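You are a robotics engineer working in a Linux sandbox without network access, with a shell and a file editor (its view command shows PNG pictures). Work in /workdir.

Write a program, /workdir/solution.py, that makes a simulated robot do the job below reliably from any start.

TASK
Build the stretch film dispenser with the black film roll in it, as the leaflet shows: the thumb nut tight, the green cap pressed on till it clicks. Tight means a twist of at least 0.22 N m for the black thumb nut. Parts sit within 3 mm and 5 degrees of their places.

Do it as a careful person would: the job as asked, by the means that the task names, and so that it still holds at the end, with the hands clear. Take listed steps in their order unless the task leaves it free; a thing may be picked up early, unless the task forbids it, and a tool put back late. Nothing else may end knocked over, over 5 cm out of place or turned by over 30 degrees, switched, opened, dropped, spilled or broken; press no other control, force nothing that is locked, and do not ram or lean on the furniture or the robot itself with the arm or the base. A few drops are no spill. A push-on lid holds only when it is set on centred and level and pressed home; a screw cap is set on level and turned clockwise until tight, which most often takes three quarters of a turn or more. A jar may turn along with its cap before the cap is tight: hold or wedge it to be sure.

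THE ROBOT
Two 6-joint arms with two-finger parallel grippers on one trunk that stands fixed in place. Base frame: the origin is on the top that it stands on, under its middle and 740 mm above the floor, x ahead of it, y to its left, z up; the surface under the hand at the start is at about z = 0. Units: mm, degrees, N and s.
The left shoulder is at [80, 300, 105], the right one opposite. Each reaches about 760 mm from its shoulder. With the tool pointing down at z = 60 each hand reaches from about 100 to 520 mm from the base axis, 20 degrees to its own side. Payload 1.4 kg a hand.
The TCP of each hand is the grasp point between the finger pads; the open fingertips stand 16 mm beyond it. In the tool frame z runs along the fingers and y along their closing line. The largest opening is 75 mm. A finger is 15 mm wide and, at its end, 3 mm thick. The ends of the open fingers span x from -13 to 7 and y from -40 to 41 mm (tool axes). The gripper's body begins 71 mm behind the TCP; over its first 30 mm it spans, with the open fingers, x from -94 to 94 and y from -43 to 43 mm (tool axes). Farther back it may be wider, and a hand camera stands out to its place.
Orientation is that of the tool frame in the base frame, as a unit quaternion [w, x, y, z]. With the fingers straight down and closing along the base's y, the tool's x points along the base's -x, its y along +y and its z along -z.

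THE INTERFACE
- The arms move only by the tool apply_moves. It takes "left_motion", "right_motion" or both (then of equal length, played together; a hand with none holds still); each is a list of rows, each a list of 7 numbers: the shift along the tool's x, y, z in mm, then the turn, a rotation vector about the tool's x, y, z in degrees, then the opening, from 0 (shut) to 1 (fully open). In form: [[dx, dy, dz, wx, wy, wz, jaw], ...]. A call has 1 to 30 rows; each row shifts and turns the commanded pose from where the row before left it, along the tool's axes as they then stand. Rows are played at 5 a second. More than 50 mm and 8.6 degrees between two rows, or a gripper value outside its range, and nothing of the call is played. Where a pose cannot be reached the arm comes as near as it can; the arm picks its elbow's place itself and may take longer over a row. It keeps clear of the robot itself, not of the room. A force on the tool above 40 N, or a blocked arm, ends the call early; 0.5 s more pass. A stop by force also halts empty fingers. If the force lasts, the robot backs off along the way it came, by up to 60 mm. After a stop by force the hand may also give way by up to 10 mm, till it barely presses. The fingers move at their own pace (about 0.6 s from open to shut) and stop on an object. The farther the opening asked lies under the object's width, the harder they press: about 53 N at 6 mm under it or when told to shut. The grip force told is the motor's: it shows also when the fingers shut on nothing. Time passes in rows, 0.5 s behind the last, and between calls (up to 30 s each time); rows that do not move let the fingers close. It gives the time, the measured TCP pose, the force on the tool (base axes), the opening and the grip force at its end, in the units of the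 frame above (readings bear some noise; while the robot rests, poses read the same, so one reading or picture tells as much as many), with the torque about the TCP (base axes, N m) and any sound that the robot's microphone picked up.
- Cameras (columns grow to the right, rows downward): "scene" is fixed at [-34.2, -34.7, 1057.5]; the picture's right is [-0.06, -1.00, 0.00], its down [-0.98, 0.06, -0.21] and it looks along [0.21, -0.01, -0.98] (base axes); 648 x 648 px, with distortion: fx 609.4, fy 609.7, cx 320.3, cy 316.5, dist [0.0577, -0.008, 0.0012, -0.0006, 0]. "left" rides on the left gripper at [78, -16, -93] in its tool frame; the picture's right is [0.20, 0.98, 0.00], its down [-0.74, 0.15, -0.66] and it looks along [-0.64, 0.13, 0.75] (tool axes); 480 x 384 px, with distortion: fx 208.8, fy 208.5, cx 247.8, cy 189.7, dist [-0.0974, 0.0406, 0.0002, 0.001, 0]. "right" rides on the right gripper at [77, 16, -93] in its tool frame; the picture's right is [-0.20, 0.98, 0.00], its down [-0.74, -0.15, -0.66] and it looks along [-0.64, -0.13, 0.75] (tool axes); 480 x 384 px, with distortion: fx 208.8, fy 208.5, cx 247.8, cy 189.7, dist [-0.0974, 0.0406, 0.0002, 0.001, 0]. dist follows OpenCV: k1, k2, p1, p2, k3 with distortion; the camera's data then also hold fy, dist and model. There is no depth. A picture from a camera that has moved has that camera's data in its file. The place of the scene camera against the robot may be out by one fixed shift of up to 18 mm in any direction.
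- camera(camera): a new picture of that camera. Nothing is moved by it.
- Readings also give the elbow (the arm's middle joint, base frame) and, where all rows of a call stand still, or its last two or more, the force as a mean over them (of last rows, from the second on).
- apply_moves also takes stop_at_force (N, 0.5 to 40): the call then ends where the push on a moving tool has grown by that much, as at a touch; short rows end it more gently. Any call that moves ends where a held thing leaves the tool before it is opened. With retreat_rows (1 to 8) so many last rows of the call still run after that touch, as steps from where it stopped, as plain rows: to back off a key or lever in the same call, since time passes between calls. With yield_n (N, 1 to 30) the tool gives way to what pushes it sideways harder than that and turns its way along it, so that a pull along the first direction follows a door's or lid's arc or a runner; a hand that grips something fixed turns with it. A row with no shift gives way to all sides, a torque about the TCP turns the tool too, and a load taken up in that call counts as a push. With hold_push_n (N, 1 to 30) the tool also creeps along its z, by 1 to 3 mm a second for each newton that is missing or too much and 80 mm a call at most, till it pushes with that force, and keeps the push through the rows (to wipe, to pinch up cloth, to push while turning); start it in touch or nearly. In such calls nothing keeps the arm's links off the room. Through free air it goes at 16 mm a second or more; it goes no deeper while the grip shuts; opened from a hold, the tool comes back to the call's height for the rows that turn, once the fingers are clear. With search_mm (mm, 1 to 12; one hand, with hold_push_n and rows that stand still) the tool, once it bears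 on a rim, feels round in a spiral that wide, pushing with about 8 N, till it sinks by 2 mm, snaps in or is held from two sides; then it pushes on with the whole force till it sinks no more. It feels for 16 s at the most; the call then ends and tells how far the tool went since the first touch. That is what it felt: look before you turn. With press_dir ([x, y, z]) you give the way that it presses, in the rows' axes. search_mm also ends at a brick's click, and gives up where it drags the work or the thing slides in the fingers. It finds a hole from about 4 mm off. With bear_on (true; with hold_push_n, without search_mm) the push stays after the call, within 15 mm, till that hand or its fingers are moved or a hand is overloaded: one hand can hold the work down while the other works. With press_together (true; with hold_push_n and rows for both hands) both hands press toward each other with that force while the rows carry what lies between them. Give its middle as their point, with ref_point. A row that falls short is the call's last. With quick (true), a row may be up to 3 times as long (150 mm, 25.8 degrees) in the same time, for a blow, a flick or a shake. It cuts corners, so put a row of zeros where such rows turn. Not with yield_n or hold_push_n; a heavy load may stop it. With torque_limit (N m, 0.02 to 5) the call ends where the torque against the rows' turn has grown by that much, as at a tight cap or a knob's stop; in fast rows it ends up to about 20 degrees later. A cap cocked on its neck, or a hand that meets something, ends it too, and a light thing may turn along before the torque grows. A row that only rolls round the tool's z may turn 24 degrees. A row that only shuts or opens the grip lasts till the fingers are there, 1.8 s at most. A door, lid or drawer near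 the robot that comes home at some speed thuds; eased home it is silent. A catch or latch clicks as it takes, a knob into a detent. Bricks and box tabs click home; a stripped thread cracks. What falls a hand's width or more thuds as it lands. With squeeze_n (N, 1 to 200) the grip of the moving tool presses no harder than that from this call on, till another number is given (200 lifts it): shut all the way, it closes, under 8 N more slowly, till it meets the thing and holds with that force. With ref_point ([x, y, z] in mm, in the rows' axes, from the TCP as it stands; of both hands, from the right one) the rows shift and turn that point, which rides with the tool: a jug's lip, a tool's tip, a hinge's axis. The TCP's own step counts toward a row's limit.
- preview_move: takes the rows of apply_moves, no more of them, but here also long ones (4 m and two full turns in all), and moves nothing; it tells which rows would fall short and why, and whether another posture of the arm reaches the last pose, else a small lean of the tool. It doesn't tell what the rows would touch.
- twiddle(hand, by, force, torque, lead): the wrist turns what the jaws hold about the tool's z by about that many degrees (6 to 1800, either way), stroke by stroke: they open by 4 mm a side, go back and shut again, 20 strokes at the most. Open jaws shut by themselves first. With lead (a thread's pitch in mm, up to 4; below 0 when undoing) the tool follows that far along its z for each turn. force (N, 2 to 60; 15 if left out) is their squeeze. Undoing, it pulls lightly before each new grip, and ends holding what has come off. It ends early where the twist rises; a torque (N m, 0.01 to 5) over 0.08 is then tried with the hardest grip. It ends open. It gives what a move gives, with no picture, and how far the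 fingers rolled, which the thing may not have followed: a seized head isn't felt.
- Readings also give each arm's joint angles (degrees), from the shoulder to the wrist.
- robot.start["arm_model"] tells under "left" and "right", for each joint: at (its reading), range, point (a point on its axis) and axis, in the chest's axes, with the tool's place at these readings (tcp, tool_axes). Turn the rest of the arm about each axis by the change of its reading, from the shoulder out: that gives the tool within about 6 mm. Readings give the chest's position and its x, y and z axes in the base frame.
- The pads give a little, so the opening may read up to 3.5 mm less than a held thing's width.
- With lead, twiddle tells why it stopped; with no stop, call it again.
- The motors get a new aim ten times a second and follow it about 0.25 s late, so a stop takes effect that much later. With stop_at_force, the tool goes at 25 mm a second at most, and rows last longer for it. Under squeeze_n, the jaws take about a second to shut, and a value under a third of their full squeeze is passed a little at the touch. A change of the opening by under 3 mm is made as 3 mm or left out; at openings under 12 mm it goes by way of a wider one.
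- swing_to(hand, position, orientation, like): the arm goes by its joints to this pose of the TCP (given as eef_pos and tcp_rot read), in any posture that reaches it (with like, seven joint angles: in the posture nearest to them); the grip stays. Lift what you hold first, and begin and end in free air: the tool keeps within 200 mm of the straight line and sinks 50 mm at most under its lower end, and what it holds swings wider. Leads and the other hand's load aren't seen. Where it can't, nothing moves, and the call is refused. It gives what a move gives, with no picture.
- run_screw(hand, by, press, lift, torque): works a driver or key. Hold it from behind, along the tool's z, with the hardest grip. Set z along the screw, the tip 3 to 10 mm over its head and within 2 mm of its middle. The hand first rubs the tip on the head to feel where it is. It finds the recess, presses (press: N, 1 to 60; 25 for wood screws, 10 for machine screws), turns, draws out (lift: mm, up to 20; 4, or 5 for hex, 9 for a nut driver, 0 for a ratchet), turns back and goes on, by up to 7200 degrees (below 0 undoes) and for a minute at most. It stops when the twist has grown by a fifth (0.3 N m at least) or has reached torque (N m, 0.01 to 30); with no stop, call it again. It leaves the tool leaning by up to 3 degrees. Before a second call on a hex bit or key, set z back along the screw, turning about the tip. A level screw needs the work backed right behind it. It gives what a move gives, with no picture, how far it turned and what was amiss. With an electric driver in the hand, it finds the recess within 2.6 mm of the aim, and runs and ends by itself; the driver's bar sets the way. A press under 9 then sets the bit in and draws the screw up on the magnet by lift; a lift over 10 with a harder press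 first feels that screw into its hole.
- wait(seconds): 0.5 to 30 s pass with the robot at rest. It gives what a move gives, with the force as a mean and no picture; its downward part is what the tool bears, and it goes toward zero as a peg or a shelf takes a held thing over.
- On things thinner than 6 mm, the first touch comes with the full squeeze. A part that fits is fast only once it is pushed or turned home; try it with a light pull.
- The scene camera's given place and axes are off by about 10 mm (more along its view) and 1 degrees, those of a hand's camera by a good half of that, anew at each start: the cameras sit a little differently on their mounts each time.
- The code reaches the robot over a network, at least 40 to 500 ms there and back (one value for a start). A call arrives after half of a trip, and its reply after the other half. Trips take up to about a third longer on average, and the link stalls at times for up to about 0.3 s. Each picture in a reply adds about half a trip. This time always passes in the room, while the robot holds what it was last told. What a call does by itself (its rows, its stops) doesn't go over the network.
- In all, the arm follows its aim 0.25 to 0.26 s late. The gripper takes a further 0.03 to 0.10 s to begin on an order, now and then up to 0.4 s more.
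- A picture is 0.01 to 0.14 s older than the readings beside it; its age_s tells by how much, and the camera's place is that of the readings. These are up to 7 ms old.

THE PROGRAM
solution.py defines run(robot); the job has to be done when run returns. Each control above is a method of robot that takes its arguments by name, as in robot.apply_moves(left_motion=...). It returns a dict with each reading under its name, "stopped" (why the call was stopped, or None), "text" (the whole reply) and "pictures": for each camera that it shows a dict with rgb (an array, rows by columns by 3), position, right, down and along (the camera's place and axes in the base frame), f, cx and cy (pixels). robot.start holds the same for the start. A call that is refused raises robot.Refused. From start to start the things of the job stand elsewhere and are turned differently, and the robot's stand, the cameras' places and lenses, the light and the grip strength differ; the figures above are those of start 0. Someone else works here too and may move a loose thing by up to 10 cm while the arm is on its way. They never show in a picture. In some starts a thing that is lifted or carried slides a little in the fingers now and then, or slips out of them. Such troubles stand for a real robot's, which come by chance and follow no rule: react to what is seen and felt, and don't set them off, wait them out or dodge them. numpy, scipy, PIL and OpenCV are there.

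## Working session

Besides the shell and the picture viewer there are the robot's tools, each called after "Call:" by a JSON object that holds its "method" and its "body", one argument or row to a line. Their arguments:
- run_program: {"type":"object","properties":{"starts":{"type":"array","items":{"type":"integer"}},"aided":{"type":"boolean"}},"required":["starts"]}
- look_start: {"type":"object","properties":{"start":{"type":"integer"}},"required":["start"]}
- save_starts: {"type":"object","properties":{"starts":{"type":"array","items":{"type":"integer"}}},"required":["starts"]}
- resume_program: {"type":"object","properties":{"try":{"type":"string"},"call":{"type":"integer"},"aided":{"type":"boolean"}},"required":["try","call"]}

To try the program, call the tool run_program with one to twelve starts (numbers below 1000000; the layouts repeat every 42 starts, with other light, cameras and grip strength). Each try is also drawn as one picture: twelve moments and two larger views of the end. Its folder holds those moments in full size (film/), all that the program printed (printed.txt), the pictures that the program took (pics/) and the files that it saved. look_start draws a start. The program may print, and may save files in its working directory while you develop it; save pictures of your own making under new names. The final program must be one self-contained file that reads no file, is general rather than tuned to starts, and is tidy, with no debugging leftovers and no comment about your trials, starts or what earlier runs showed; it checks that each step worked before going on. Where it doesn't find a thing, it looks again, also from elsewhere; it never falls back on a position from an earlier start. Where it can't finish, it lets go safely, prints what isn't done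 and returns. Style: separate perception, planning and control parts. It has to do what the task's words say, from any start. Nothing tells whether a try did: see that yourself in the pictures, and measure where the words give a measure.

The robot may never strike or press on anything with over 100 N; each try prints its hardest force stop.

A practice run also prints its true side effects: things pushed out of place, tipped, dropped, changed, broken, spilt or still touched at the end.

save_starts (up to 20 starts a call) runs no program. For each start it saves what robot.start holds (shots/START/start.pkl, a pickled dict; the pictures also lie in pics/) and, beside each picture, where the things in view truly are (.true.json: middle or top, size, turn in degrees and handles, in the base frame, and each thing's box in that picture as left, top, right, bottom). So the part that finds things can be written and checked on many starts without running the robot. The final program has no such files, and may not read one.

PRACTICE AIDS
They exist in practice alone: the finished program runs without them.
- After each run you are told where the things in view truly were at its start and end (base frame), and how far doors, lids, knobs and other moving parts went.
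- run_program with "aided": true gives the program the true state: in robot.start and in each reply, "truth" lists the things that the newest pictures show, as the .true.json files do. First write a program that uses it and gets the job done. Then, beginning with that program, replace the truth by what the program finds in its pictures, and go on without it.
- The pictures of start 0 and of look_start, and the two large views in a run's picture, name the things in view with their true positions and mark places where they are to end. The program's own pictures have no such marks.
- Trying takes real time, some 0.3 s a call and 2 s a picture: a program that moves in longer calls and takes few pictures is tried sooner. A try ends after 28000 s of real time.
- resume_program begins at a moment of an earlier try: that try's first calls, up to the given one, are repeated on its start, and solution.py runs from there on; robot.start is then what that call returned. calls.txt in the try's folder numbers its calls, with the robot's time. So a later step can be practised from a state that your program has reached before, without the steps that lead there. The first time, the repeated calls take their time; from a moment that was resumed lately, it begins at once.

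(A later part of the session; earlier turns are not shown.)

```bash
cd /workdir; cat src/s0* src/s6* hooks.py
```

```text
"""Builds the stretch film dispenser with two arms.

Parts: geometry, knowledge (sizes of the kit and the hand), perception, planning, control, the job.
Poses are 4 x 4 matrices in the base frame; lengths are in mm and angles in degrees.
"""
from collections import namedtuple
from contextlib import suppress
from copy import copy
from dataclasses import dataclass, field, replace
from functools import cached_property, lru_cache
from itertools import product

import cv2
import numpy as np
from scipy import ndimage
from scipy.linalg import block_diag
from scipy.spatial import cKDTree
from scipy.spatial.distance import cdist
from scipy.spatial.transform import Rotation

# ======================================================================================
# Geometry
# ======================================================================================

UP = np.array([0.0, 0.0, 1.0])


def unit(v):
    v = np.asarray(v, float)
    return v / (np.linalg.norm(v, axis=-1, keepdims=True) + 1e-12)


def turn(rotvec):
    """Rotation matrix of a rotation vector."""
    return cv2.Rodrigues(np.radians(np.asarray(rotvec, float)))[0]


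def rotvec(rotation):
    return Rotation.from_matrix(rotation).as_rotvec(degrees=True)


def pose(position=(0, 0, 0), rotation=None):
    result = np.eye(4)
    result[:3, 3] = position
    if rotation is not None:
        result[:3, :3] = rotation
    return result


def twist(v):
    """Pose of a shift v[:3] and a rotation vector v[3:]."""
    return pose(v[:3], turn(v[3:]))


def untwist(frame):
    return np.r_[frame[:3, 3], rotvec(frame[:3, :3])]


def inverse(frame):
    return pose(-frame[:3, :3].T @ frame[:3, 3], frame[:3, :3].T)


def carry(frame, points):
    """Points given in a frame, expressed in that frame's parent."""
    return np.asarray(points, float) @ frame[:3, :3].T + frame[:3, 3]


def shifted(frame, shift):
    return pose(shift) @ frame


def raised(frame, rise):
    return shifted(frame, rise * UP)


def turned_about(frame, point, rotation):
    """The frame after a rotation vector is applied about a point, both in the base frame."""
    matrix = turn(rotation)
    return pose(point - matrix @ point, matrix) @ frame


def between(start, goal, share):
    rotation = turn(share * rotvec(goal[:3, :3] @ start[:3, :3].T)) @ start[:3, :3]
    return pose(start[:3, 3] + share * (goal[:3, 3] - start[:3, 3]), rotation)


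def leaning(heading, tilt):
    """Tool axes with a level closing line and the fingers leaning from straight down toward a heading."""
    return turn([0, 0, heading]) @ turn([0, -tilt, 0]) @ np.diag([-1.0, 1.0, -1.0])


def bearing(v):
    return float(np.degrees(np.arctan2(v[1], v[0])))


def angle_between(a, b):
    return float(np.degrees(np.arccos(np.clip(unit(a) @ unit(b), -1, 1))))


def wrapped(angle, period=360.0):
    return (angle + period / 2) % period - period / 2


def rotation_onto(a, b):
    """Shortest rotation vector that takes direction a onto direction b."""
    return unit(np.cross(a, b)) * angle_between(a, b)


def beads(*knots):
    """Spheres (x, y, z, radius) strung along a line through such spheres."""
    strings = []
    for a, b in zip(np.array(knots, float), np.array(knots[1:], float)):
        strings.append(np.linspace(a, b, int(np.ceil(np.linalg.norm(b[:3] - a[:3]) / max(5, (a[3] + b[3]) / 2))) + 1))
    return np.concatenate(strings)


def carried_beads(frame, spheres):
    return np.c_[carry(frame, spheres[:, :3]), spheres[:, 3:]]


class Chain:
    """Kinematics of one arm: a swing, three parallel pitch joints, and two wrist joints whose axes meet."""

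    JOINTS = [0, 1, 3, 4, 5, 6]
    LEAST_BEND = 20.0
    LEAST_REACH = 130.0

    def __init__(self, start, side):
        model = start["arm_model"][side]
        chest = np.array(start["chest position"], float)
        self.rest = np.array(model["at"], float)[self.JOINTS]
        self.limits = np.array(model["range"], float)[self.JOINTS]
        self.points = np.array(model["point"], float)[self.JOINTS] + chest
        self.axes = unit(np.array(model["axis"], float)[self.JOINTS])
        self.points[4] += self.axes[4] * ((self.points[5] - self.points[4]) @ self.axes[4])
        self.tool = pose(chest + model["tcp"], Rotation.from_matrix(np.array(model["tool_axes"]).T).as_matrix())
        self.wrist = carry(inverse(self.tool), self.points[4])
        self.foot = self.points[0] * (1, 1, 0)
        plane = (self.points - self.foot) @ turn([0, 0, bearing(self.points[4] - self.foot)])
        self.shoulder = plane[1, [0, 2]]
        self.lengths = np.linalg.norm(np.diff(plane[1:5, [0, 2]], axis=0), axis=1)
        self.signs = np.sign([self.axes[0, 2], 1, 1, 1, self.axes[4, 0], -self.axes[5, 2]])
        self.zero = self.rest - self.signs * self.bends(self.tool)

    def forward(self, joints):
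        """The tool's pose, and a point and the axis of every joint."""
        rotation, shift, points, axes = np.eye(3), np.zeros(3), [], []
        for point, axis, change in zip(self.points, self.axes, joints - self.rest):
            points.append(rotation @ point + shift)
            axes.append(rotation @ axis)
            rotation = rotation @ turn(axis * change)
            shift = points[-1] - rotation @ point
        return pose(shift, rotation) @ self.tool, np.array(points), np.array(axes)

    def bends(self, goal):
        """The angles between the links for a tool pose, with the elbow up."""
        wrist = carry(goal, self.wrist) - self.foot
        swing = bearing(wrist)
        local = turn([0, 0, -swing]) @ goal[:3, :3]
        hand = np.arctan2(local[0, 2], local[2, 2]) % (2 * np.pi)
        upper, fore, drop = self.lengths
        reach = (np.hypot(*wrist[:2]), wrist[2]) - self.shoulder - drop * np.array([np.sin(hand), np.cos(hand)])
        elbow = np.arccos(np.clip((reach @ reach - upper ** 2 - fore ** 2) / (2 * upper * fore), -1, 1))
        lift = np.arctan2(*reach) - np.arctan2(fore * np.sin(elbow), upper + fore * np.cos(elbow))
        across = np.array([-np.cos(hand), 0, np.sin(hand)]) @ local
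        return np.r_[swing, np.degrees([lift, elbow, hand - lift - elbow, np.arcsin(local[1, 2]),
                                        np.arctan2(across[1], -across[0])])]

    def solve(self, goal):
        return wrapped(self.zero + self.signs * self.bends(goal))

    def room(self, joints):
        """How far the joint that is nearest to an end of its range, or the elbow to being straight, is from it."""
        elbow = joints[2] - self.zero[2] - self.LEAST_BEND
        return float(min((joints - self.limits[:, 0]).min(), (self.limits[:, 1] - joints).min(), elbow))

    def radial(self, point):
        """The heading from the arm's foot toward a point."""
        return bearing(np.asarray(point)[:2] - self.foot[:2])

    def eased(self, frame, room=6.0):
        """The pose, drawn in as far as the elbow needs it and leaned or moved outward as far as the wrist needs it."""
        outward, across, _ = turn(self.radial(frame[:3, 3]) * UP).T
        for _ in range(40):
            joints = self.solve(frame)
            excess = joints[3] - self.limits[3, 1] + room
            if excess > 0.2 and (carry(frame, self.wrist) - self.foot) @ outward < self.LEAST_REACH:
                frame = shifted(frame, 8 * outward)
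            elif excess > 0.2:
                frame = turned_about(frame, frame[:3, 3], -min(excess, 8) * across)
            elif joints[2] - self.zero[2] < self.LEAST_BEND + 2 * room:
                frame = shifted(frame, -8 * outward)
            else:
                break
        return frame
from s5_planning import *  # BUILD: drop

# ======================================================================================
# Control: moving the hands to true poses
# ======================================================================================


class Setback(Exception):
    """A step did not go as planned."""


class Rig:
    """The robot, its latest readings and its calibration. All goals are true poses of a tool.

    Rows act on the commanded pose, which the soft arm trails. Rows that start from the measured pose therefore
    take up that lag; while the hand bears on something they have to start from the last goal instead.
    """

    ROWS_PER_CALL = 30
    ASTRAY, HELD_UP = 30.0, 22.0

    def __init__(self, robot):
        self.robot = robot
        self.chains = {side: Chain(robot.start, side) for side in SIDES}
        self.calibration = Calibration(self.chains)
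        self.opening = {side: FULL_GAP for side in SIDES}
        self.lag = {side: np.zeros(3) for side in SIDES}
        self.stance, self.sounds = {}, []
        self.take(robot.start)

    def take(self, reply):
        self.stance = {side: Stance(pose(reply[side + "_eef_pos"],
                                         Rotation.from_quat(np.roll(reply[side + "_tcp_rot"], -1)).as_matrix()),
                                    np.array(reply[side + "_joint angles"])[Chain.JOINTS],
                                    reply[side + "_finger_gap"]) for side in SIDES}
        self.sounds += [line for line in reply.get("text", "").splitlines() if line.startswith("heard")]

    def heard(self, sound):
        return any(sound in line for line in self.sounds)

    def tool(self, side):
        return self.calibration.tool(side, self.stance)

    def gap(self, side):
        return self.stance[side].gap

    def picture(self, name):
        return View(name, self.robot.camera(camera=name)["pictures"][name], self.stance)

    def rows(self, side, goals, stride, start, swing=7.0):
        rows, last = [], self.stance[side].frame if start is None else self.calibration.reading(side, start)
        for goal in (self.calibration.reading(side, goal) for goal in goals):
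            step = untwist(inverse(last) @ goal)
            count = int(np.ceil(max(np.linalg.norm(step[:3]) / stride, np.linalg.norm(step[3:]) / swing, 0.01)))
            frames = [between(last, goal, k / count) for k in range(count + 1)]
            rows += [untwist(inverse(a) @ b) for a, b in zip(frames, frames[1:])]
            last = goal
        return rows

    def allows(self, side, goals):
        """Whether the robot would go through some poses without meeting itself or an end of a joint."""
        frames = [self.stance[side].frame] + [self.calibration.reading(side, goal) for goal in goals]
        motion = [[*map(float, untwist(inverse(a) @ b)), 1.0] for a, b in zip(frames, frames[1:])]
        try:
            return "fall short" not in self.robot.preview_move(**{side + "_motion": motion})["text"]
        except self.robot.Refused:
            return False

    def play(self, side, rows, **options):
        """Plays rows of shifts and turns, and tells why they were stopped, if they were."""
        for first in range(0, len(rows), self.ROWS_PER_CALL):
            motion = [[*map(float, row), self.opening[side] / FULL_GAP] for row in rows[first:first + self.ROWS_PER_CALL]]
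            try:
                reply = self.robot.apply_moves(**{side + "_motion": motion}, **options)
            except self.robot.Refused as refusal:
                return str(refusal)
            self.take(reply)
            if reply["stopped"]:
                return reply["stopped"]
        return None

    def move(self, side, *goals, stride=30.0, start=None, **options):
        """Moves through some poses, keeping count of how much more the hand lags than it last did in free air."""
        lead = 0 if start is None else self.tool(side)[:3, 3] - start[:3, 3]
        stop = self.play(side, self.rows(side, goals, stride, start), **options)
        self.lag[side] = np.zeros(3) if stop else self.lag[side] + lead + (goals[-1] - self.tool(side))[:3, 3]
        return stop

    def push(self, side, *goals, stride=5.0, start=None):
        """A move that may end against something."""
        stop = self.move(side, *goals, stride=stride, start=start)
        if stop:
            raise Setback(stop)

    def go(self, side, *goals, stride=30.0):
        """A move through free air."""
        self.push(side, *goals, stride=stride)
        if self.miss(side, goals[-1]) > self.ASTRAY:
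            self.relax(side, goals[-1])
            raise Setback(f"the {side} hand did not get where it was sent")
        if self.miss(side, goals[-1]) > 5:
            self.push(side, goals[-1], stride=stride)
        if self.miss(side, goals[-1]) <= 5:
            self.lag[side] = np.zeros(3)

    def relax(self, side, goal):
        """Gives up a goal that the hand has not reached, so that it pushes no longer."""
        self.push(side, self.tool(side), stride=10, start=goal)

    def miss(self, side, goal):
        return np.linalg.norm(self.tool(side)[:3, 3] - goal[:3, 3])

    def settle(self, side, goal, point=PAD, tolerance=0.8, tries=4):
        """Corrects the tool's pose till a point of it is where the goal puts it."""
        for _ in range(tries):
            tool = self.tool(side)
            error = carry(goal, point) - carry(tool, point)
            askew = np.linalg.norm(untwist(inverse(tool) @ goal)[3:])
            if np.hypot(*error[:2]) < tolerance and abs(error[2]) < 1.2 and askew < 1.5:
                break
            self.push(side, goal, stride=10)
            if np.linalg.norm(self.lag[side]) > self.HELD_UP:
                self.push(side, shifted(self.tool(side), -self.lag[side]), stride=10)
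                raise Setback(f"something holds the {side} hand up")

    def set_gap(self, side, gap):
        if gap != self.opening[side]:
            self.opening[side] = gap
            self.play(side, np.zeros((3, 6)))
# ---- development hooks (not part of the final program) ----
import pickle as _pk, time as _time, os as _os, traceback as _tb, functools as _ft
np.set_printoptions(suppress=True,linewidth=200,precision=1)
_S=dict(n=0,t=0,truth={},calls=0,log=None,job=None,tape=[])
def _log(*a): print('%4d %5.0f'%(_S['calls'],_S['t']),*a,file=_S['log'],flush=True)
def _short(p): return dict(zip([q.name for q in PARTS],'cork yellow roll red roller bar collar nut cap'.split())).get(p.name,p.name)
def _pack_view(v): return dict(name=v.name,stance={k:tuple(s) for k,s in v.stance.items()},png=cv2.imencode('.png',v.rgb.astype(np.uint8),[cv2.IMWRITE_PNG_COMPRESSION,1])[1],focal=v.focal,centre=v.centre,dist=v.distortion,told=v.told,mat=v.mat,shade=v.shade,truth=getattr(v,'truth',None))
def _pack(x):
    if isinstance(x,View): return ('view',_pack_view(x))
    if isinstance(x,Placed): return ('placed',x.body.name,x.frame,x.doubt,x.support)
    if isinstance(x,Part): return ('part',x.name)
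    if isinstance(x,list): return ('list',[_pack(y) for y in x])
    return ('raw',x)
def _state(b):
    c=b.calibration; return dict(values=c.values.copy(),cov=c.covariance.copy(),fix={k.name:v for k,v in c.fixtures.items()},mats=b.mats,loose={p.name:_pack(t) for p,t in b.loose.items()},mounted={p.name:f for p,f in b.mounted.items()},clutter=b.clutter)
def _snap(cls,name,say):
    old=getattr(cls,name)
    def new(self,*a,**k):
        n=_S['n']; _S['n']+=1; t0=_time.process_time()
        _pk.dump(dict(call=name,state=_state(self),args=[_pack(x) for x in a]),open(f'd/{n:03d}_{name}.pkl','wb'))
        b0=self.base if BASE in self.calibration.fixtures else None; r=old(self,*a,**k); _log(f'  #{n} {name}',say(self,r,b0,*a),'%.1fs'%(_time.process_time()-t0)); return r
    setattr(cls,name,new)
def _tr(part):
    t=_S['truth'].get(part.name); b=_S['truth'].get(BASE.name)
    return '' if not t or not b else f"truth {np.array(t['centre'][:2])-b['centre'][:2]} z{t['foot_top_z'][0]} tilt{t['tilt']} byaw{b['yaw']} b{b['centre'][:2]}"
def _rel(b,r):
    f=inverse(b.base)@r.frame; return f'in base {f[:3,3]} axis {np.degrees(f[:2,2])}'+(' yaw %.1f'%bearing(f[:,0]) if r.body is BAR else '')
_snap(Bench,'examine',lambda b,r,b0,v,p,g,*a:f'{_short(p)} '+('NONE' if r is None else f'moved {r.middle-g.middle} lean {r.lean:.0f} sup {r.support:.2f} rel {r.middle[:2]-b.base[:2,3]} ')+_tr(p))
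_snap(Bench,'measure',lambda b,r,b0,v,p,g,*a:f'{_short(p)} '+('NONE' if r is None else f'moved {r.position-g.position} {_rel(b,r)} sup {r.support:.2f} ')+_tr(p))
_snap(Bench,'follow_base',lambda b,r,b0,v,*a:f'{v.name} {r} {untwist(inverse(b0)@b.base)[[0,1,5]]}')
_snap(Bench,'find_fixtures',lambda b,r,b0,*a:f'{r} {b.base[:2,3]} {bearing(b.base[:,0]):.0f}')
_snap(Bench,'find_parts',lambda b,r,b0,*a:' '.join(f'{_short(p)}{t.middle[:2].round()}{100*t.support:.0f}' for p,t in b.loose.items()))
def _trace(cls,name,say=lambda s,r,*a:''):
    old=getattr(cls,name)
    def new(self,*a,**k):
        t0=_time.process_time()
        try: r=old(self,*a,**k)
        except Setback as e: _log(name,'SETBACK',e); raise
        _log(name,say(self,r,*a),'%.0fs'%(_time.process_time()-t0)); return r
    setattr(cls,name,new)
_trace(Handler,'plan_fetch',lambda s,r,p,*a:f'{_short(p)} {r[0].side} cost {r[0].cost:.1f} tilt {np.degrees(np.arctan2(-r[0].held[0,2],-r[0].held[2,2])):.0f} head {bearing(r[0].frame[:,1])-90:.0f} gap {r[0].gap} '+('DETOUR' if r[1] else ''))
_trace(Handler,'reach_for',lambda s,r,p:f'at {carry(s.rig.tool(r[0].side),PAD)-s.bench.loose[p].position}')
_trace(Handler,'take',lambda s,r,p:f'gap {s.rig.gap(s.load.side)}')
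_trace(Handler,'set_down')
_trace(Builder,'bring_over',lambda s,r:f'{r} {s.eyes}')
_trace(Builder,'align',lambda s,r,*a:f'{a[2]} off {s.carried().position-carry(r,s.load.held[:3,3])}')
_trace(Builder,'thread',lambda s,r,*a:f'foot {s.foot():.1f}')
_trace(Builder,'lower',lambda s,r,*a:f'to {a[1]} {_rel(s.bench,s.carried())}')
for _n in ('tighten','press','recover'): _trace(Builder,_n)
_trace(Builder,'attempt',lambda s,r,p:f'=========== {_short(p)} {r}')
class _Robot:
    def __init__(s,robot): s.r=robot; s.start=robot.start; s.Refused=robot.Refused
    def __getattr__(s,name):
        def call(**k):
            r=getattr(s.r,name)(**k); _S['calls']+=1; _S['t']=r.get('t',_S['t'])
            tr=r.get('truth') or []
            for t in (tr.get('things',[]) if isinstance(tr,dict) else tr): _S['truth'][t['name']]=t
            if name=='preview_move':
                if 'short' in r['text']: _log('    veto',r['text'][:150])
            elif name!='camera':
                extra=[l for l in r['text'].split('\n') if not l.startswith(('left_','right_','left joints','right joints','chest','t:'))]
                if extra: _log('    >>',[x for x in k if 'motion' in x],extra)
                for sd in SIDES:
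                    if np.linalg.norm(r[sd+'_force'])>18: _log('    force',sd,r[sd+'_force'])
            return r
        return call
_pic=Rig.picture
def _picture(self,name):
    v=_pic(self,name); v.truth=dict(_S['truth']); return v
Rig.picture=_picture
_run=run
def run(robot):
    _os.makedirs('d',exist_ok=True); _S['log']=open('log.txt','w'); _pk.dump({k:v for k,v in robot.start.items() if k!='text'},open('start.pkl','wb')); t0=_time.time()
    try: _run(_Robot(robot))
    except BaseException: _log(_tb.format_exc()); raise
    print('real %.0f cpu %.0f robot %.0f'%(_time.time()-t0,_time.process_time(),_S['t']))
_settle=Rig.settle
def _settle2(self,side,*a,**k):
    _settle(self,side,*a,**k)
    if np.linalg.norm(self.lag[side])>13: _log('    lag',self.lag[side])
Rig.settle=_settle2
Builder.ATTEMPTS=3
```

```bash
cd /workdir; sed -n 262,305p src/s4*; sed -n 1,40p src/s5*; cat src/s1*
```

```text
            self.calibration.adopt(fit)
            thing = replace(fit.found(), support=thing.support)
        self.loose[part] = thing.flipped() if part.reversible and thing.lean > 90 else thing
        return self.loose[part]

    def rests(self, part, rough):
        """Poses in which a part might rest at about a place: as seen, on any of its sides, or against a neighbour."""
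        place = (*rough.middle[:2], 0)
        rests = [trial.doubted((5, 5, 1), (0, 0, 8)) for trial in spun(rough)]
        leans = [(lean, 2) for lean in part.body.leans if not (part.oblong or part.reversible and lean > 90)]
        if any(other.aside(place) < part.width / 2 + 10 for other in self.others(part) + self.fixtures()):
            rests.append(rough.doubted((5, 5, 2), (8, 8, 8)))
            leans += [(lean, 12) for lean in (25, 55) if not part.oblong]
        for lean, doubt in leans:
            for heading in range(0, 360, 45 if lean % 180 else 360):
                frame = shifted(resting(part.body, lean, heading, self.ground(place)), place)
                rests.append(Placed(part.body, frame).doubted((5, 5, 1.5), (doubt, doubt, 20)))
        return rests

    def follow_base(self, view, blockers):
        """Corrects the base's place from a picture, and tells whether that shows it."""
        self.calibration.cover(view)
        self.calibration.loosen(BASE, (6, 6, 2))
        for solve in (PictureFit.refine, PictureFit.search_by_colour):
            fit = solve(self.calibration.fit(view, blockers=self.stack() + blockers, on_base=True))
            share, count = fit.support(BASE)
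            if share > 0.5 and count > 20:
                self.calibration.adopt(fit)
                return True
        return False

    def measure(self, views, part, guess):
        """A part's pose against the base from several pictures in turn, or None if none of them shows it."""
        seen = []
        for view in views:
            chart = Chart(self.calibration, [view], focus=guess.middle)
            trials = [guess] if seen else spun(guess)
            _, thing, fit = self.fitted(chart, part, trials, fixtures=[BASE], on_base=True)
            before = self.base
            if thing.support > self.HELD:
                self.calibration.adopt(fit)
                guess = replace(thing, frame=self.base @ inverse(before) @ thing.frame).seen_from(view.told[:3, 3])
                seen.append(thing.support)
        return replace(guess, support=max(seen)) if seen else None
from s4_search import *  # BUILD: drop

# ======================================================================================
# Planning: hand poses and routes that keep clear of everything
# ======================================================================================

FULL_GAP = 75
PAD = np.array([1.5, 0.0, 11.0])
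FINGERTIP = np.array([(6.5, 0.0, 16.0), (-5.5, 0.0, 16.0)])
CRUISE = SPINDLE_TOP + 28

# A way to take a part: the tool's pose, its opening, and the part's pose in the tool's frame.
Grasp = namedtuple("Grasp", "cost side frame gap held")
# A way to put a part on: its heading on the base, and the height of its foot when it is let go.
Mounting = namedtuple("Mounting", "cost yaw release")


def other_side(side):
    return SIDES[1 - SIDES.index(side)]


def pinching(point, heading, tilt, at=PAD):
    """The tool's pose that has a point of the tool at a point of the room."""
    rotation = leaning(heading, tilt)
    return pose(point - rotation @ at, rotation)


def grip_tilt(held):
    """How far the hand has to lean for a held part to be upright."""
    return np.degrees(np.arctan2(-held[0, 2], -held[2, 2]))


def release_gap(part):
    return min(FULL_GAP, round(part.width + 14))


class Space:
    """What a hand has to keep clear of: things, clutter and spheres."""

    def __init__(self, things, clutter, spheres):
from s0_geometry import *  # BUILD: drop

# ======================================================================================
# Knowledge: the shapes of the kit and of the hand
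# ======================================================================================

# Samples on the edges of a body: place, direction, a direction toward the body's inside, the way in
# which the colour changes on going inside (zeros: any way), and how much each sample counts.
Edges = namedtuple("Edges", "points along inward tint weight")

ANY = (0.0, 0.0, 0.0)
DARKER = (-0.58, -0.58, -0.58)
REDDER = (1.0, 0.0, 0.0)
BLUER = (0.0, 0.0, 1.0)


def edges_of(points, along, inward, tint=ANY, weight=1.0):
    points = np.asarray(points, float)
    spread = [np.broadcast_to(np.asarray(v, float), points.shape) for v in (along, inward, tint)]
    return Edges(points, *spread, np.broadcast_to(np.asarray(weight, float), len(points)))


def joined(groups):
    return Edges(*(np.concatenate(column) for column in zip(*groups)))


def line_edges(a, b, step, inward, tint=ANY, weight=1.0):
    a, b = np.asarray(a, float), np.asarray(b, float)
    count = max(1, round(np.linalg.norm(b - a) / step))
    return edges_of(a + np.outer((np.arange(count) + 0.5) / count, b - a), unit(b - a), inward, tint, weight)


@dataclass(frozen=True)
class Round:
    """An upright cylinder. top, side and foot weigh its upper rim, its outline and its lower rim."""

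    radius: float
    low: float
    high: float
    centre: tuple = (0.0, 0.0)
    top: float = 1.0
    side: float = 1.0
    foot: float = 1.0
    tint: tuple = ANY

    def hull(self):
        rim = np.add(polygon(self.radius, 16), self.centre)
        return np.concatenate([np.c_[rim, np.full(len(rim), height)] for height in (self.low, self.high)])

    def distance(self, points):
        radial = np.hypot(points[..., 0] - self.centre[0], points[..., 1] - self.centre[1]) - self.radius
        return upright_distance(radial, points[..., 2], self.low, self.high)

    def span(self, eye, rays, grow):
        """Where the lines eye + s * rays enter and leave the solid, grown by some mm."""
        return common_span([ball_span(eye[:2] - self.centre, rays[:, :2], self.radius + grow),
                            slab_span(eye[2], rays[:, 2], self.low - grow, self.high + grow)])

    def edges(self, eye, step):
        offset = eye[:2] - self.centre
        facing = np.arctan2(offset[1], offset[0])
        graze = np.arccos(min(self.radius / (np.linalg.norm(offset) + 1e-9), 1.0))
        count = int(np.clip(2 * np.pi * self.radius / step, 10, 48))
        angles = facing + 2 * np.pi * (np.arange(count) + 0.5) / count
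        out = np.c_[np.cos(angles), np.sin(angles), np.zeros(count)]
        rim = self.radius * out + (*self.centre, 0)
        along = np.cross(UP, out)
        walled = (np.cos(angles - facing) > np.cos(graze)) & (self.high > self.low)
        groups = [edges_of(rim + height * UP, along, -out, np.outer(~(walled & faced), self.tint), weight)
                  for height, faced, weight in ((self.high, eye[2] > self.high, self.top),
                                                (self.low, eye[2] < self.low, self.foot))]
        for angle in (facing - graze, facing + graze):
            out = np.array([np.cos(angle), np.sin(angle), 0.0])
            foot = self.radius * out + (*self.centre, 0)
            groups.append(line_edges(foot + self.low * UP, foot + self.high * UP, step, -out, self.tint, self.side))
        return joined(groups)


class Dome(Round):
    """The top of a ball, on a level circle about the axis."""

    def ball(self):
        rise = self.high - self.low
        radius = (self.radius ** 2 + rise ** 2) / (2 * rise)
        return (self.high - radius) * UP, radius

    def hull(self):
        return np.concatenate([np.c_[polygon(radius, 16), np.full(16, height)]
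                               for radius, height in ((self.radius, self.low), (self.radius / 3, self.high))])

    def span(self, eye, rays, grow):
        centre, radius = self.ball()
        return common_span([ball_span(eye - centre, rays, radius + grow),
                            slab_span(eye[2], rays[:, 2], self.low - grow, self.high + grow)])

    def edges(self, eye, step):
        centre, radius = self.ball()
        sight, near = unit(eye - centre), radius / np.linalg.norm(eye - centre)
        across = unit(np.cross(sight, UP))
        out = np.array(polygon(1, int(2 * np.pi * radius / step) + 1)) @ [across, np.cross(sight, across)]
        points = centre + radius * (near * sight + np.sqrt(max(1 - near ** 2, 0)) * out)
        return edges_of(points, np.cross(sight, out), -out, self.tint, self.side * (points[:, 2] > self.low))


@dataclass(frozen=True)
class Prism:
    """An upright prism over a convex outline, whose corners run counterclockwise. Weights as for Round."""

    outline: tuple
    low: float
    high: float
    top: float = 1.0
    side: float = 0.0
    foot: float = 0.0
    tint: tuple = ANY
    bevel: float = 0.0

    @cached_property
    def corners(self):
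        return np.c_[self.outline, np.zeros(len(self.outline))]

    @cached_property
    def walls(self):
        """The outward normals of the walls, each of which starts at a corner, and their distances from the axis."""
        normals = np.cross(unit(np.roll(self.corners, -1, axis=0) - self.corners), UP)
        return normals, (normals * self.corners).sum(1)

    def hull(self):
        return np.concatenate([self.corners + self.low * UP, self.corners + self.high * UP])

    def distance(self, points):
        normals, offsets = self.walls
        return upright_distance((points @ normals.T - offsets).max(-1), points[..., 2], self.low, self.high)

    def span(self, eye, rays, grow):
        grow -= self.bevel
        spans = [slab_span(eye @ normal, rays @ normal, -1e6, offset + grow) for normal, offset in zip(*self.walls)]
        return common_span(spans + [slab_span(eye[2], rays[:, 2], self.low - grow, self.high + grow)])

    def edges(self, eye, step):
        normals, offsets = self.walls
        behind, above, groups = offsets - normals @ eye, eye[2] - self.high, []
        for k, (a, b, inward) in enumerate(zip(self.corners, np.roll(self.corners, -1, axis=0), -normals)):
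            facing = unit(behind[k] * UP - above * inward if behind[k] > 0 < above else UP - inward)
            upper = self.high * UP + self.bevel * (inward - UP + facing)
            for shift, weight in ((upper, self.top), (self.low * UP, self.foot)):
                groups.append(line_edges(a + shift, b + shift, step, inward, self.tint, weight))
            if behind[k] * behind[k - 1] < 0:
                groups.append(line_edges(a + self.low * UP, a + self.high * UP, step, -unit(a), self.tint, self.side))
        return joined(groups)


def rectangle(x, y):
    return (x, y), (-x, y), (-x, -y), (x, -y)


def polygon(radius, count):
    return tuple((radius * np.cos(angle), radius * np.sin(angle)) for angle in 2 * np.pi * np.arange(count) / count)


def upright_distance(aside, height, low, high):
    """Signed distance from an upright solid, for points that lie so far outside its walls at these heights."""
    axial = np.maximum(low - height, height - high)
    return np.hypot(np.maximum(aside, 0), np.maximum(axial, 0)) + np.minimum(np.maximum(aside, axial), 0)


def slab_span(start, slope, low, high):
    slope = np.where(np.abs(slope) < 1e-9, 1e-9, slope)
    first, second = (low - start) / slope, (high - start) / slope
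    return np.minimum(first, second), np.maximum(first, second)


def ball_span(start, slopes, radius):
    a, b = (slopes ** 2).sum(1) + 1e-12, slopes @ start
    half = np.sqrt(np.maximum(b * b - a * (start @ start - radius ** 2), 0))
    return (-b - half) / a, (half - b) / a


def common_span(spans):
    return np.max([enter for enter, _ in spans], axis=0), np.min([leave for _, leave in spans], axis=0)


@dataclass(frozen=True)
class Body:
    """A rigid thing: solids, and marks (flat rims, such as the mouths of holes) that only show."""

    name: str
    solids: tuple
    marks: tuple = ()

    @property
    def height(self):
        return max(solid.high for solid in self.solids)

    @cached_property
    def hull(self):
        return np.concatenate([solid.hull() for solid in self.solids])

    @cached_property
    def leans(self):
        """The leans of the axis at which a round body can rest on the ground."""
        profile = np.float32(np.c_[np.hypot(*self.hull[:, :2].T), self.hull[:, 2]].round(1))
        outward, upward = np.diff(cv2.convexHull(np.r_[profile, profile * np.float32((-1, 1))])[:, 0], axis=0).T
        leans = np.degrees(np.arctan2(np.abs(upward), outward))[np.hypot(outward, upward) > 6.5]
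        return np.unique(np.r_[0, 180, leans.round()])

    def distance(self, points):
        return np.min([solid.distance(points) for solid in self.solids], axis=0)

    def hides(self, eye, points, grow):
        """Which points lie behind this body as seen from the eye, all in the body's frame."""
        hidden = np.zeros(len(points), bool)
        for solid in self.solids:
            enter, leave = solid.span(eye, points - eye, grow)
            hidden |= (enter < leave) & (enter < 1) & (leave > 0)
        return hidden

    def marks_facing(self, eye):
        """The marks on the faces that are turned to the eye."""
        return [mark for mark in self.marks if not self.hides(eye, mark.hull().mean(0, keepdims=True), -3).any()]

    def edges(self, eye, step):
        found = joined([item.edges(eye, step) for item in self.solids + self.marks])
        keep = (found.weight > 0) & ~self.hides(eye, found.points, -0.15)
        return Edges(*(column[keep] for column in found))


def mouth(radius, height, centre=(0.0, 0.0), tint=DARKER, weight=1.0):
    return Round(radius, height, height, centre, top=weight, side=0, foot=0, tint=tint)


# The base's own y runs from the post to the spindle.
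SPINDLE, POST = (0.0, 43.0), (0.0, -43.0)
SPINDLE_TOP, POST_TOP = 196.0, 180.0
BASE = Body("dispenser base", (
    Prism(rectangle(54.5, 95), 0, 16.7, tint=BLUER, bevel=1.7),
    Round(3.85, 18, SPINDLE_TOP - 1.5, SPINDLE, top=0.5, foot=0.5),
    Round(3.85, 37, POST_TOP - 1.5, POST, top=0.5, foot=0),
    Round(8.6, 18, 37, POST, top=0.5, side=0.5, foot=0.5)))
BOARD = Body("wooden board", (Prism(rectangle(85.3, 75.3), 0, 7.1, tint=REDDER),))
BASE_TOP, BOARD_TOP = 18.0, 8.0


class Fingers:
    """The two fingers at one opening, in the tool's frame."""

    OUTER = np.array([(6.45, 3.23, 14), (6.45, 7.5, -10), (6.55, 18.9, -38), (6.7, 22.1, -46)])
    INNER = np.array([(-7.4, 0.25, 14), (-16.7, 0.26, 4), (-28.8, 1.0, -10), (-56.5, 2.9, -40)])
    TIP = np.array([(6.9, 0.7, 16), (6.9, 1.7, 16)])
    HULLS = (np.array([(6.5, 0, 16), (6.5, 3, 16), (-5.5, 0, 16), (-5.5, 3, 16), (6.5, 0, -10), (6.5, 7.5, -10),
                       (-29, 1, -10), (-29, 7.5, -10)]),
             np.array([(6.5, 0, -10), (6.5, 7.5, -10), (-29, 1, -10), (-29, 7.5, -10), (6.5, 1, -64), (6.5, 33, -64),
                       (-78, 3, -64), (-78, 24, -64)]))

    def __init__(self, gap):
        self.gap = gap

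    def placed(self, points, side):
        return (points + (0, self.gap / 2, 0)) * (1, side, 1)

    def hides(self, eye, points, grow):
        return np.zeros(len(points), bool)

    def edges(self, eye, step):
        groups = []
        for side in (1, -1):
            outlines = [(self.OUTER, (0, -side, 0)), (self.TIP, (0, 0, -1))]
            if self.gap / 2 - side * eye[1] > 15:
                outlines.append((self.INNER, (0, side, 0)))
            for outline, inward in outlines:
                corners = self.placed(outline, side)
                groups += [line_edges(a, b, step, inward, DARKER) for a, b in zip(corners, corners[1:])]
        return joined(groups)

    def hulls(self):
        slides = np.array([(x, y, z) for x in (6, -94) for y in (-72, 72) for z in (-63, -110)], float)
        return [self.placed(hull, side) for hull in self.HULLS for side in (1, -1)] + [slides]


@lru_cache(maxsize=None)
def hand_beads(side, gap):
    """Spheres in the tool's frame that fill the fingers, and others that fill the rest of the hand."""
    near = np.array([(5, 1.5, 14.5, 1.5), (3, 3.7, -10, 3.7), (-3, 10, -38, 9.5), (-8, 17, -60, 15)])
    far = np.array([(-4, 1.5, 14.5, 1.5), (-25, 4, -10, 3.7), (-50, 10, -40, 8), (-70, 14, -58, 11)])
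    finger = np.concatenate([beads(*near), beads(*far), beads(*(near + far) / 2)]) + (0, gap / 2, 0, 0)
    half, aside = max(gap / 2 + 25, 36), 15 if side == "right" else -15
    slides = [beads((x, -half, -71, 12), (x, half, -71, 12)) for x in (-6, -32, -58, -84)]
    motor = beads((-44, 0, -100, 33), (-44, 0, -166, 36))
    camera = beads((-16, 0, -122, 14), (70, aside, -115, 14), (87, aside, -103, 24))
    return np.concatenate([finger, finger * (1, -1, 1, 1)]), np.concatenate(slides + [motor, camera])


def link_beads(chain, joints):
    """Spheres in the base frame that fill an arm from its foot to its elbow, and others from there to its hand."""
    _, (_, shoulder, elbow, wrist, hand, _), axes = chain.forward(joints)
    motor = hand - 55 * axes[4]
    return (beads((*chain.foot + 25 * UP, 48), (*shoulder, 46), (*elbow, 46)),
            beads((*elbow, 52), (*wrist, 42), (*motor, 38), (*hand, 38)))


def foot_beads(chain):
    """Spheres that fill an arm's foot and the room that the robot keeps free over its plate."""
    plate = beads((-20, -65, 0, 42), (15, -65, 0, 42), (15, 65, 0, 42), (-20, 65, 0, 42))
    return np.concatenate([plate, beads((0, 0, 25, 48), (0, 0, 110, 48))]) + (*chain.foot, 0)


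MAST = beads((0, 0, 0, 52), (0, 0, 50, 36), (0, 0, 130, 34), (-90, 0, 480, 30), (-200, 0, 900, 30))

GREENER = (-0.7, 0.15, -0.7)
HOLE = 4.5
CORK = Body("cork brake disc", (Round(27, 0, 10, foot=0.5),), (mouth(HOLE, 10),))
YELLOW = Body("yellow core plug", (Round(29, 0, 9, foot=0.5), Round(18, 9, 21, top=0, foot=0.5),
                                   Round(16, 21, 28, side=0, foot=0)), (mouth(HOLE, 28), mouth(HOLE, 0)))
ROLL = Body("black film roll", (Round(28, 2.5, 102.5, foot=0.5), Round(22.3, 0, 105, side=0, foot=0)),
            (mouth(19, 105), mouth(28, 102.5, weight=0)))
RED = Body("red core plug", (Round(29, 19, 28), Round(18, 7, 19, top=0, foot=0),
                             Round(16, 0, 7, top=0, side=0, foot=0.5), Round(11, 28, 36, foot=0.5)),
           (mouth(HOLE, 36), mouth(HOLE, 0)))
ROLLER = Body("white guide roller", (Round(13, 0, 123, foot=0.5),))
BAR = Body("bridge bar", (Prism(rectangle(62, 14), 0, 10, side=2, foot=1),),
           (mouth(5, 10, (43, 0)), mouth(5, 10, (-43, 0))))
COLLAR = Body("brass collar", (Round(10.7, 0, 11.7, foot=0.5),), (mouth(4.9, 11.7),))
NUT = Body("black thumb nut", (Prism(polygon(19.6, 8), 7, 19.7, side=1, foot=1), Round(9.8, 0, 7, top=0, foot=0.5)),
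           (mouth(4, 19.7), mouth(4, 0)))
CAP = Body("green end cap", (Round(9, 0, 14, tint=GREENER), Dome(9, 14, 17, tint=GREENER)),
           (mouth(4.3, 0), mouth(9, 9, tint=ANY, weight=0.5)))

# A colour is a set of windows, each with a range for the logarithms of red to green, of blue to green
# and of the brightness, all taken relative to the mat's.
MAT = (((-0.08, 0.08), (-0.08, 0.08), (-0.85, 0.5)),)
BLUE = (((-0.6, 0.15), (0.26, 0.9), (-1.6, 0.8)),)
TAN = (((0.33, 0.65), (-0.4, -0.08), (-0.6, 0.8)),)
LEMON = (((0.28, 0.62), (-3.0, -0.42), (-0.5, 0.9)),)
BLACK = (((-0.25, 0.4), (-0.3, 0.4), (-4.0, -0.85)),)
SCARLET = (((0.62, 3.0), (-0.16, 0.25), (-3.0, 0.5)),)
WHITE = (((0.14, 0.36), (-0.07, 0.25), (-0.6, 1.6)),)
BRASS = (((0.15, 0.62), (-1.6, -0.32), (-1.5, 1.2)), ((0.15, 0.45), (-0.4, 0.04), (0.45, 2.5)))
CHARCOAL = BLACK + (((0.1, 0.32), (0.05, 0.27), (-1.0, -0.2)),)
GREEN = (((-1.5, -0.17), (-1.0, -0.11), (-1.4, 0.9)),)


@dataclass(frozen=True)
class Part:
    """One part of the kit.

    seat: where its foot comes to rest on the base. entries: the heights at which it has to go over something.
    width, hold: how wide it is between the fingers, and how high up they take it.
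    tilt: the best lean of the hand from its axis. drop: how far it may slide down by itself.
    reversible: both of its ends are alike. oblong: it has to point along the base's y.
    """

    body: Body
    colour: tuple
    seat: tuple
    entries: tuple
    width: float
    hold: float
    tilt: float
    drop: float
    reversible: bool = False
    oblong: bool = False

    @property
    def name(self):
        return self.body.name

    @property
    def angular(self):
        return isinstance(self.body.solids[0], Prism)


PARTS = (
    Part(CORK, TAN, (*SPINDLE, 18), (SPINDLE_TOP,), width=54, hold=5, tilt=34, drop=165, reversible=True),
    Part(YELLOW, LEMON, (*SPINDLE, 28), (SPINDLE_TOP,), width=58, hold=5, tilt=30, drop=155),
    Part(ROLL, BLACK, (*SPINDLE, 38), (SPINDLE_TOP, 56), width=56, hold=85, tilt=38, drop=8, reversible=True),
    Part(RED, SCARLET, (*SPINDLE, 125), (SPINDLE_TOP,), width=58, hold=24, tilt=32, drop=20),
    Part(ROLLER, WHITE, (*POST, 38), (POST_TOP,), width=26, hold=72, tilt=35, drop=60, reversible=True),
    Part(BAR, WHITE, (0, 0, 161), (SPINDLE_TOP, POST_TOP), width=28, hold=6, tilt=32, drop=8, reversible=True,
         oblong=True),
    Part(COLLAR, BRASS, (*SPINDLE, 171), (SPINDLE_TOP,), width=22, hold=6, tilt=30, drop=12, reversible=True),
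    Part(NUT, CHARCOAL, (*SPINDLE, 190), (SPINDLE_TOP,), width=40, hold=13, tilt=28, drop=2),
    Part(CAP, GREEN, (*POST, 173), (POST_TOP,), width=18, hold=9, tilt=25, drop=3),
)
NUT_HOME = 183.0
```

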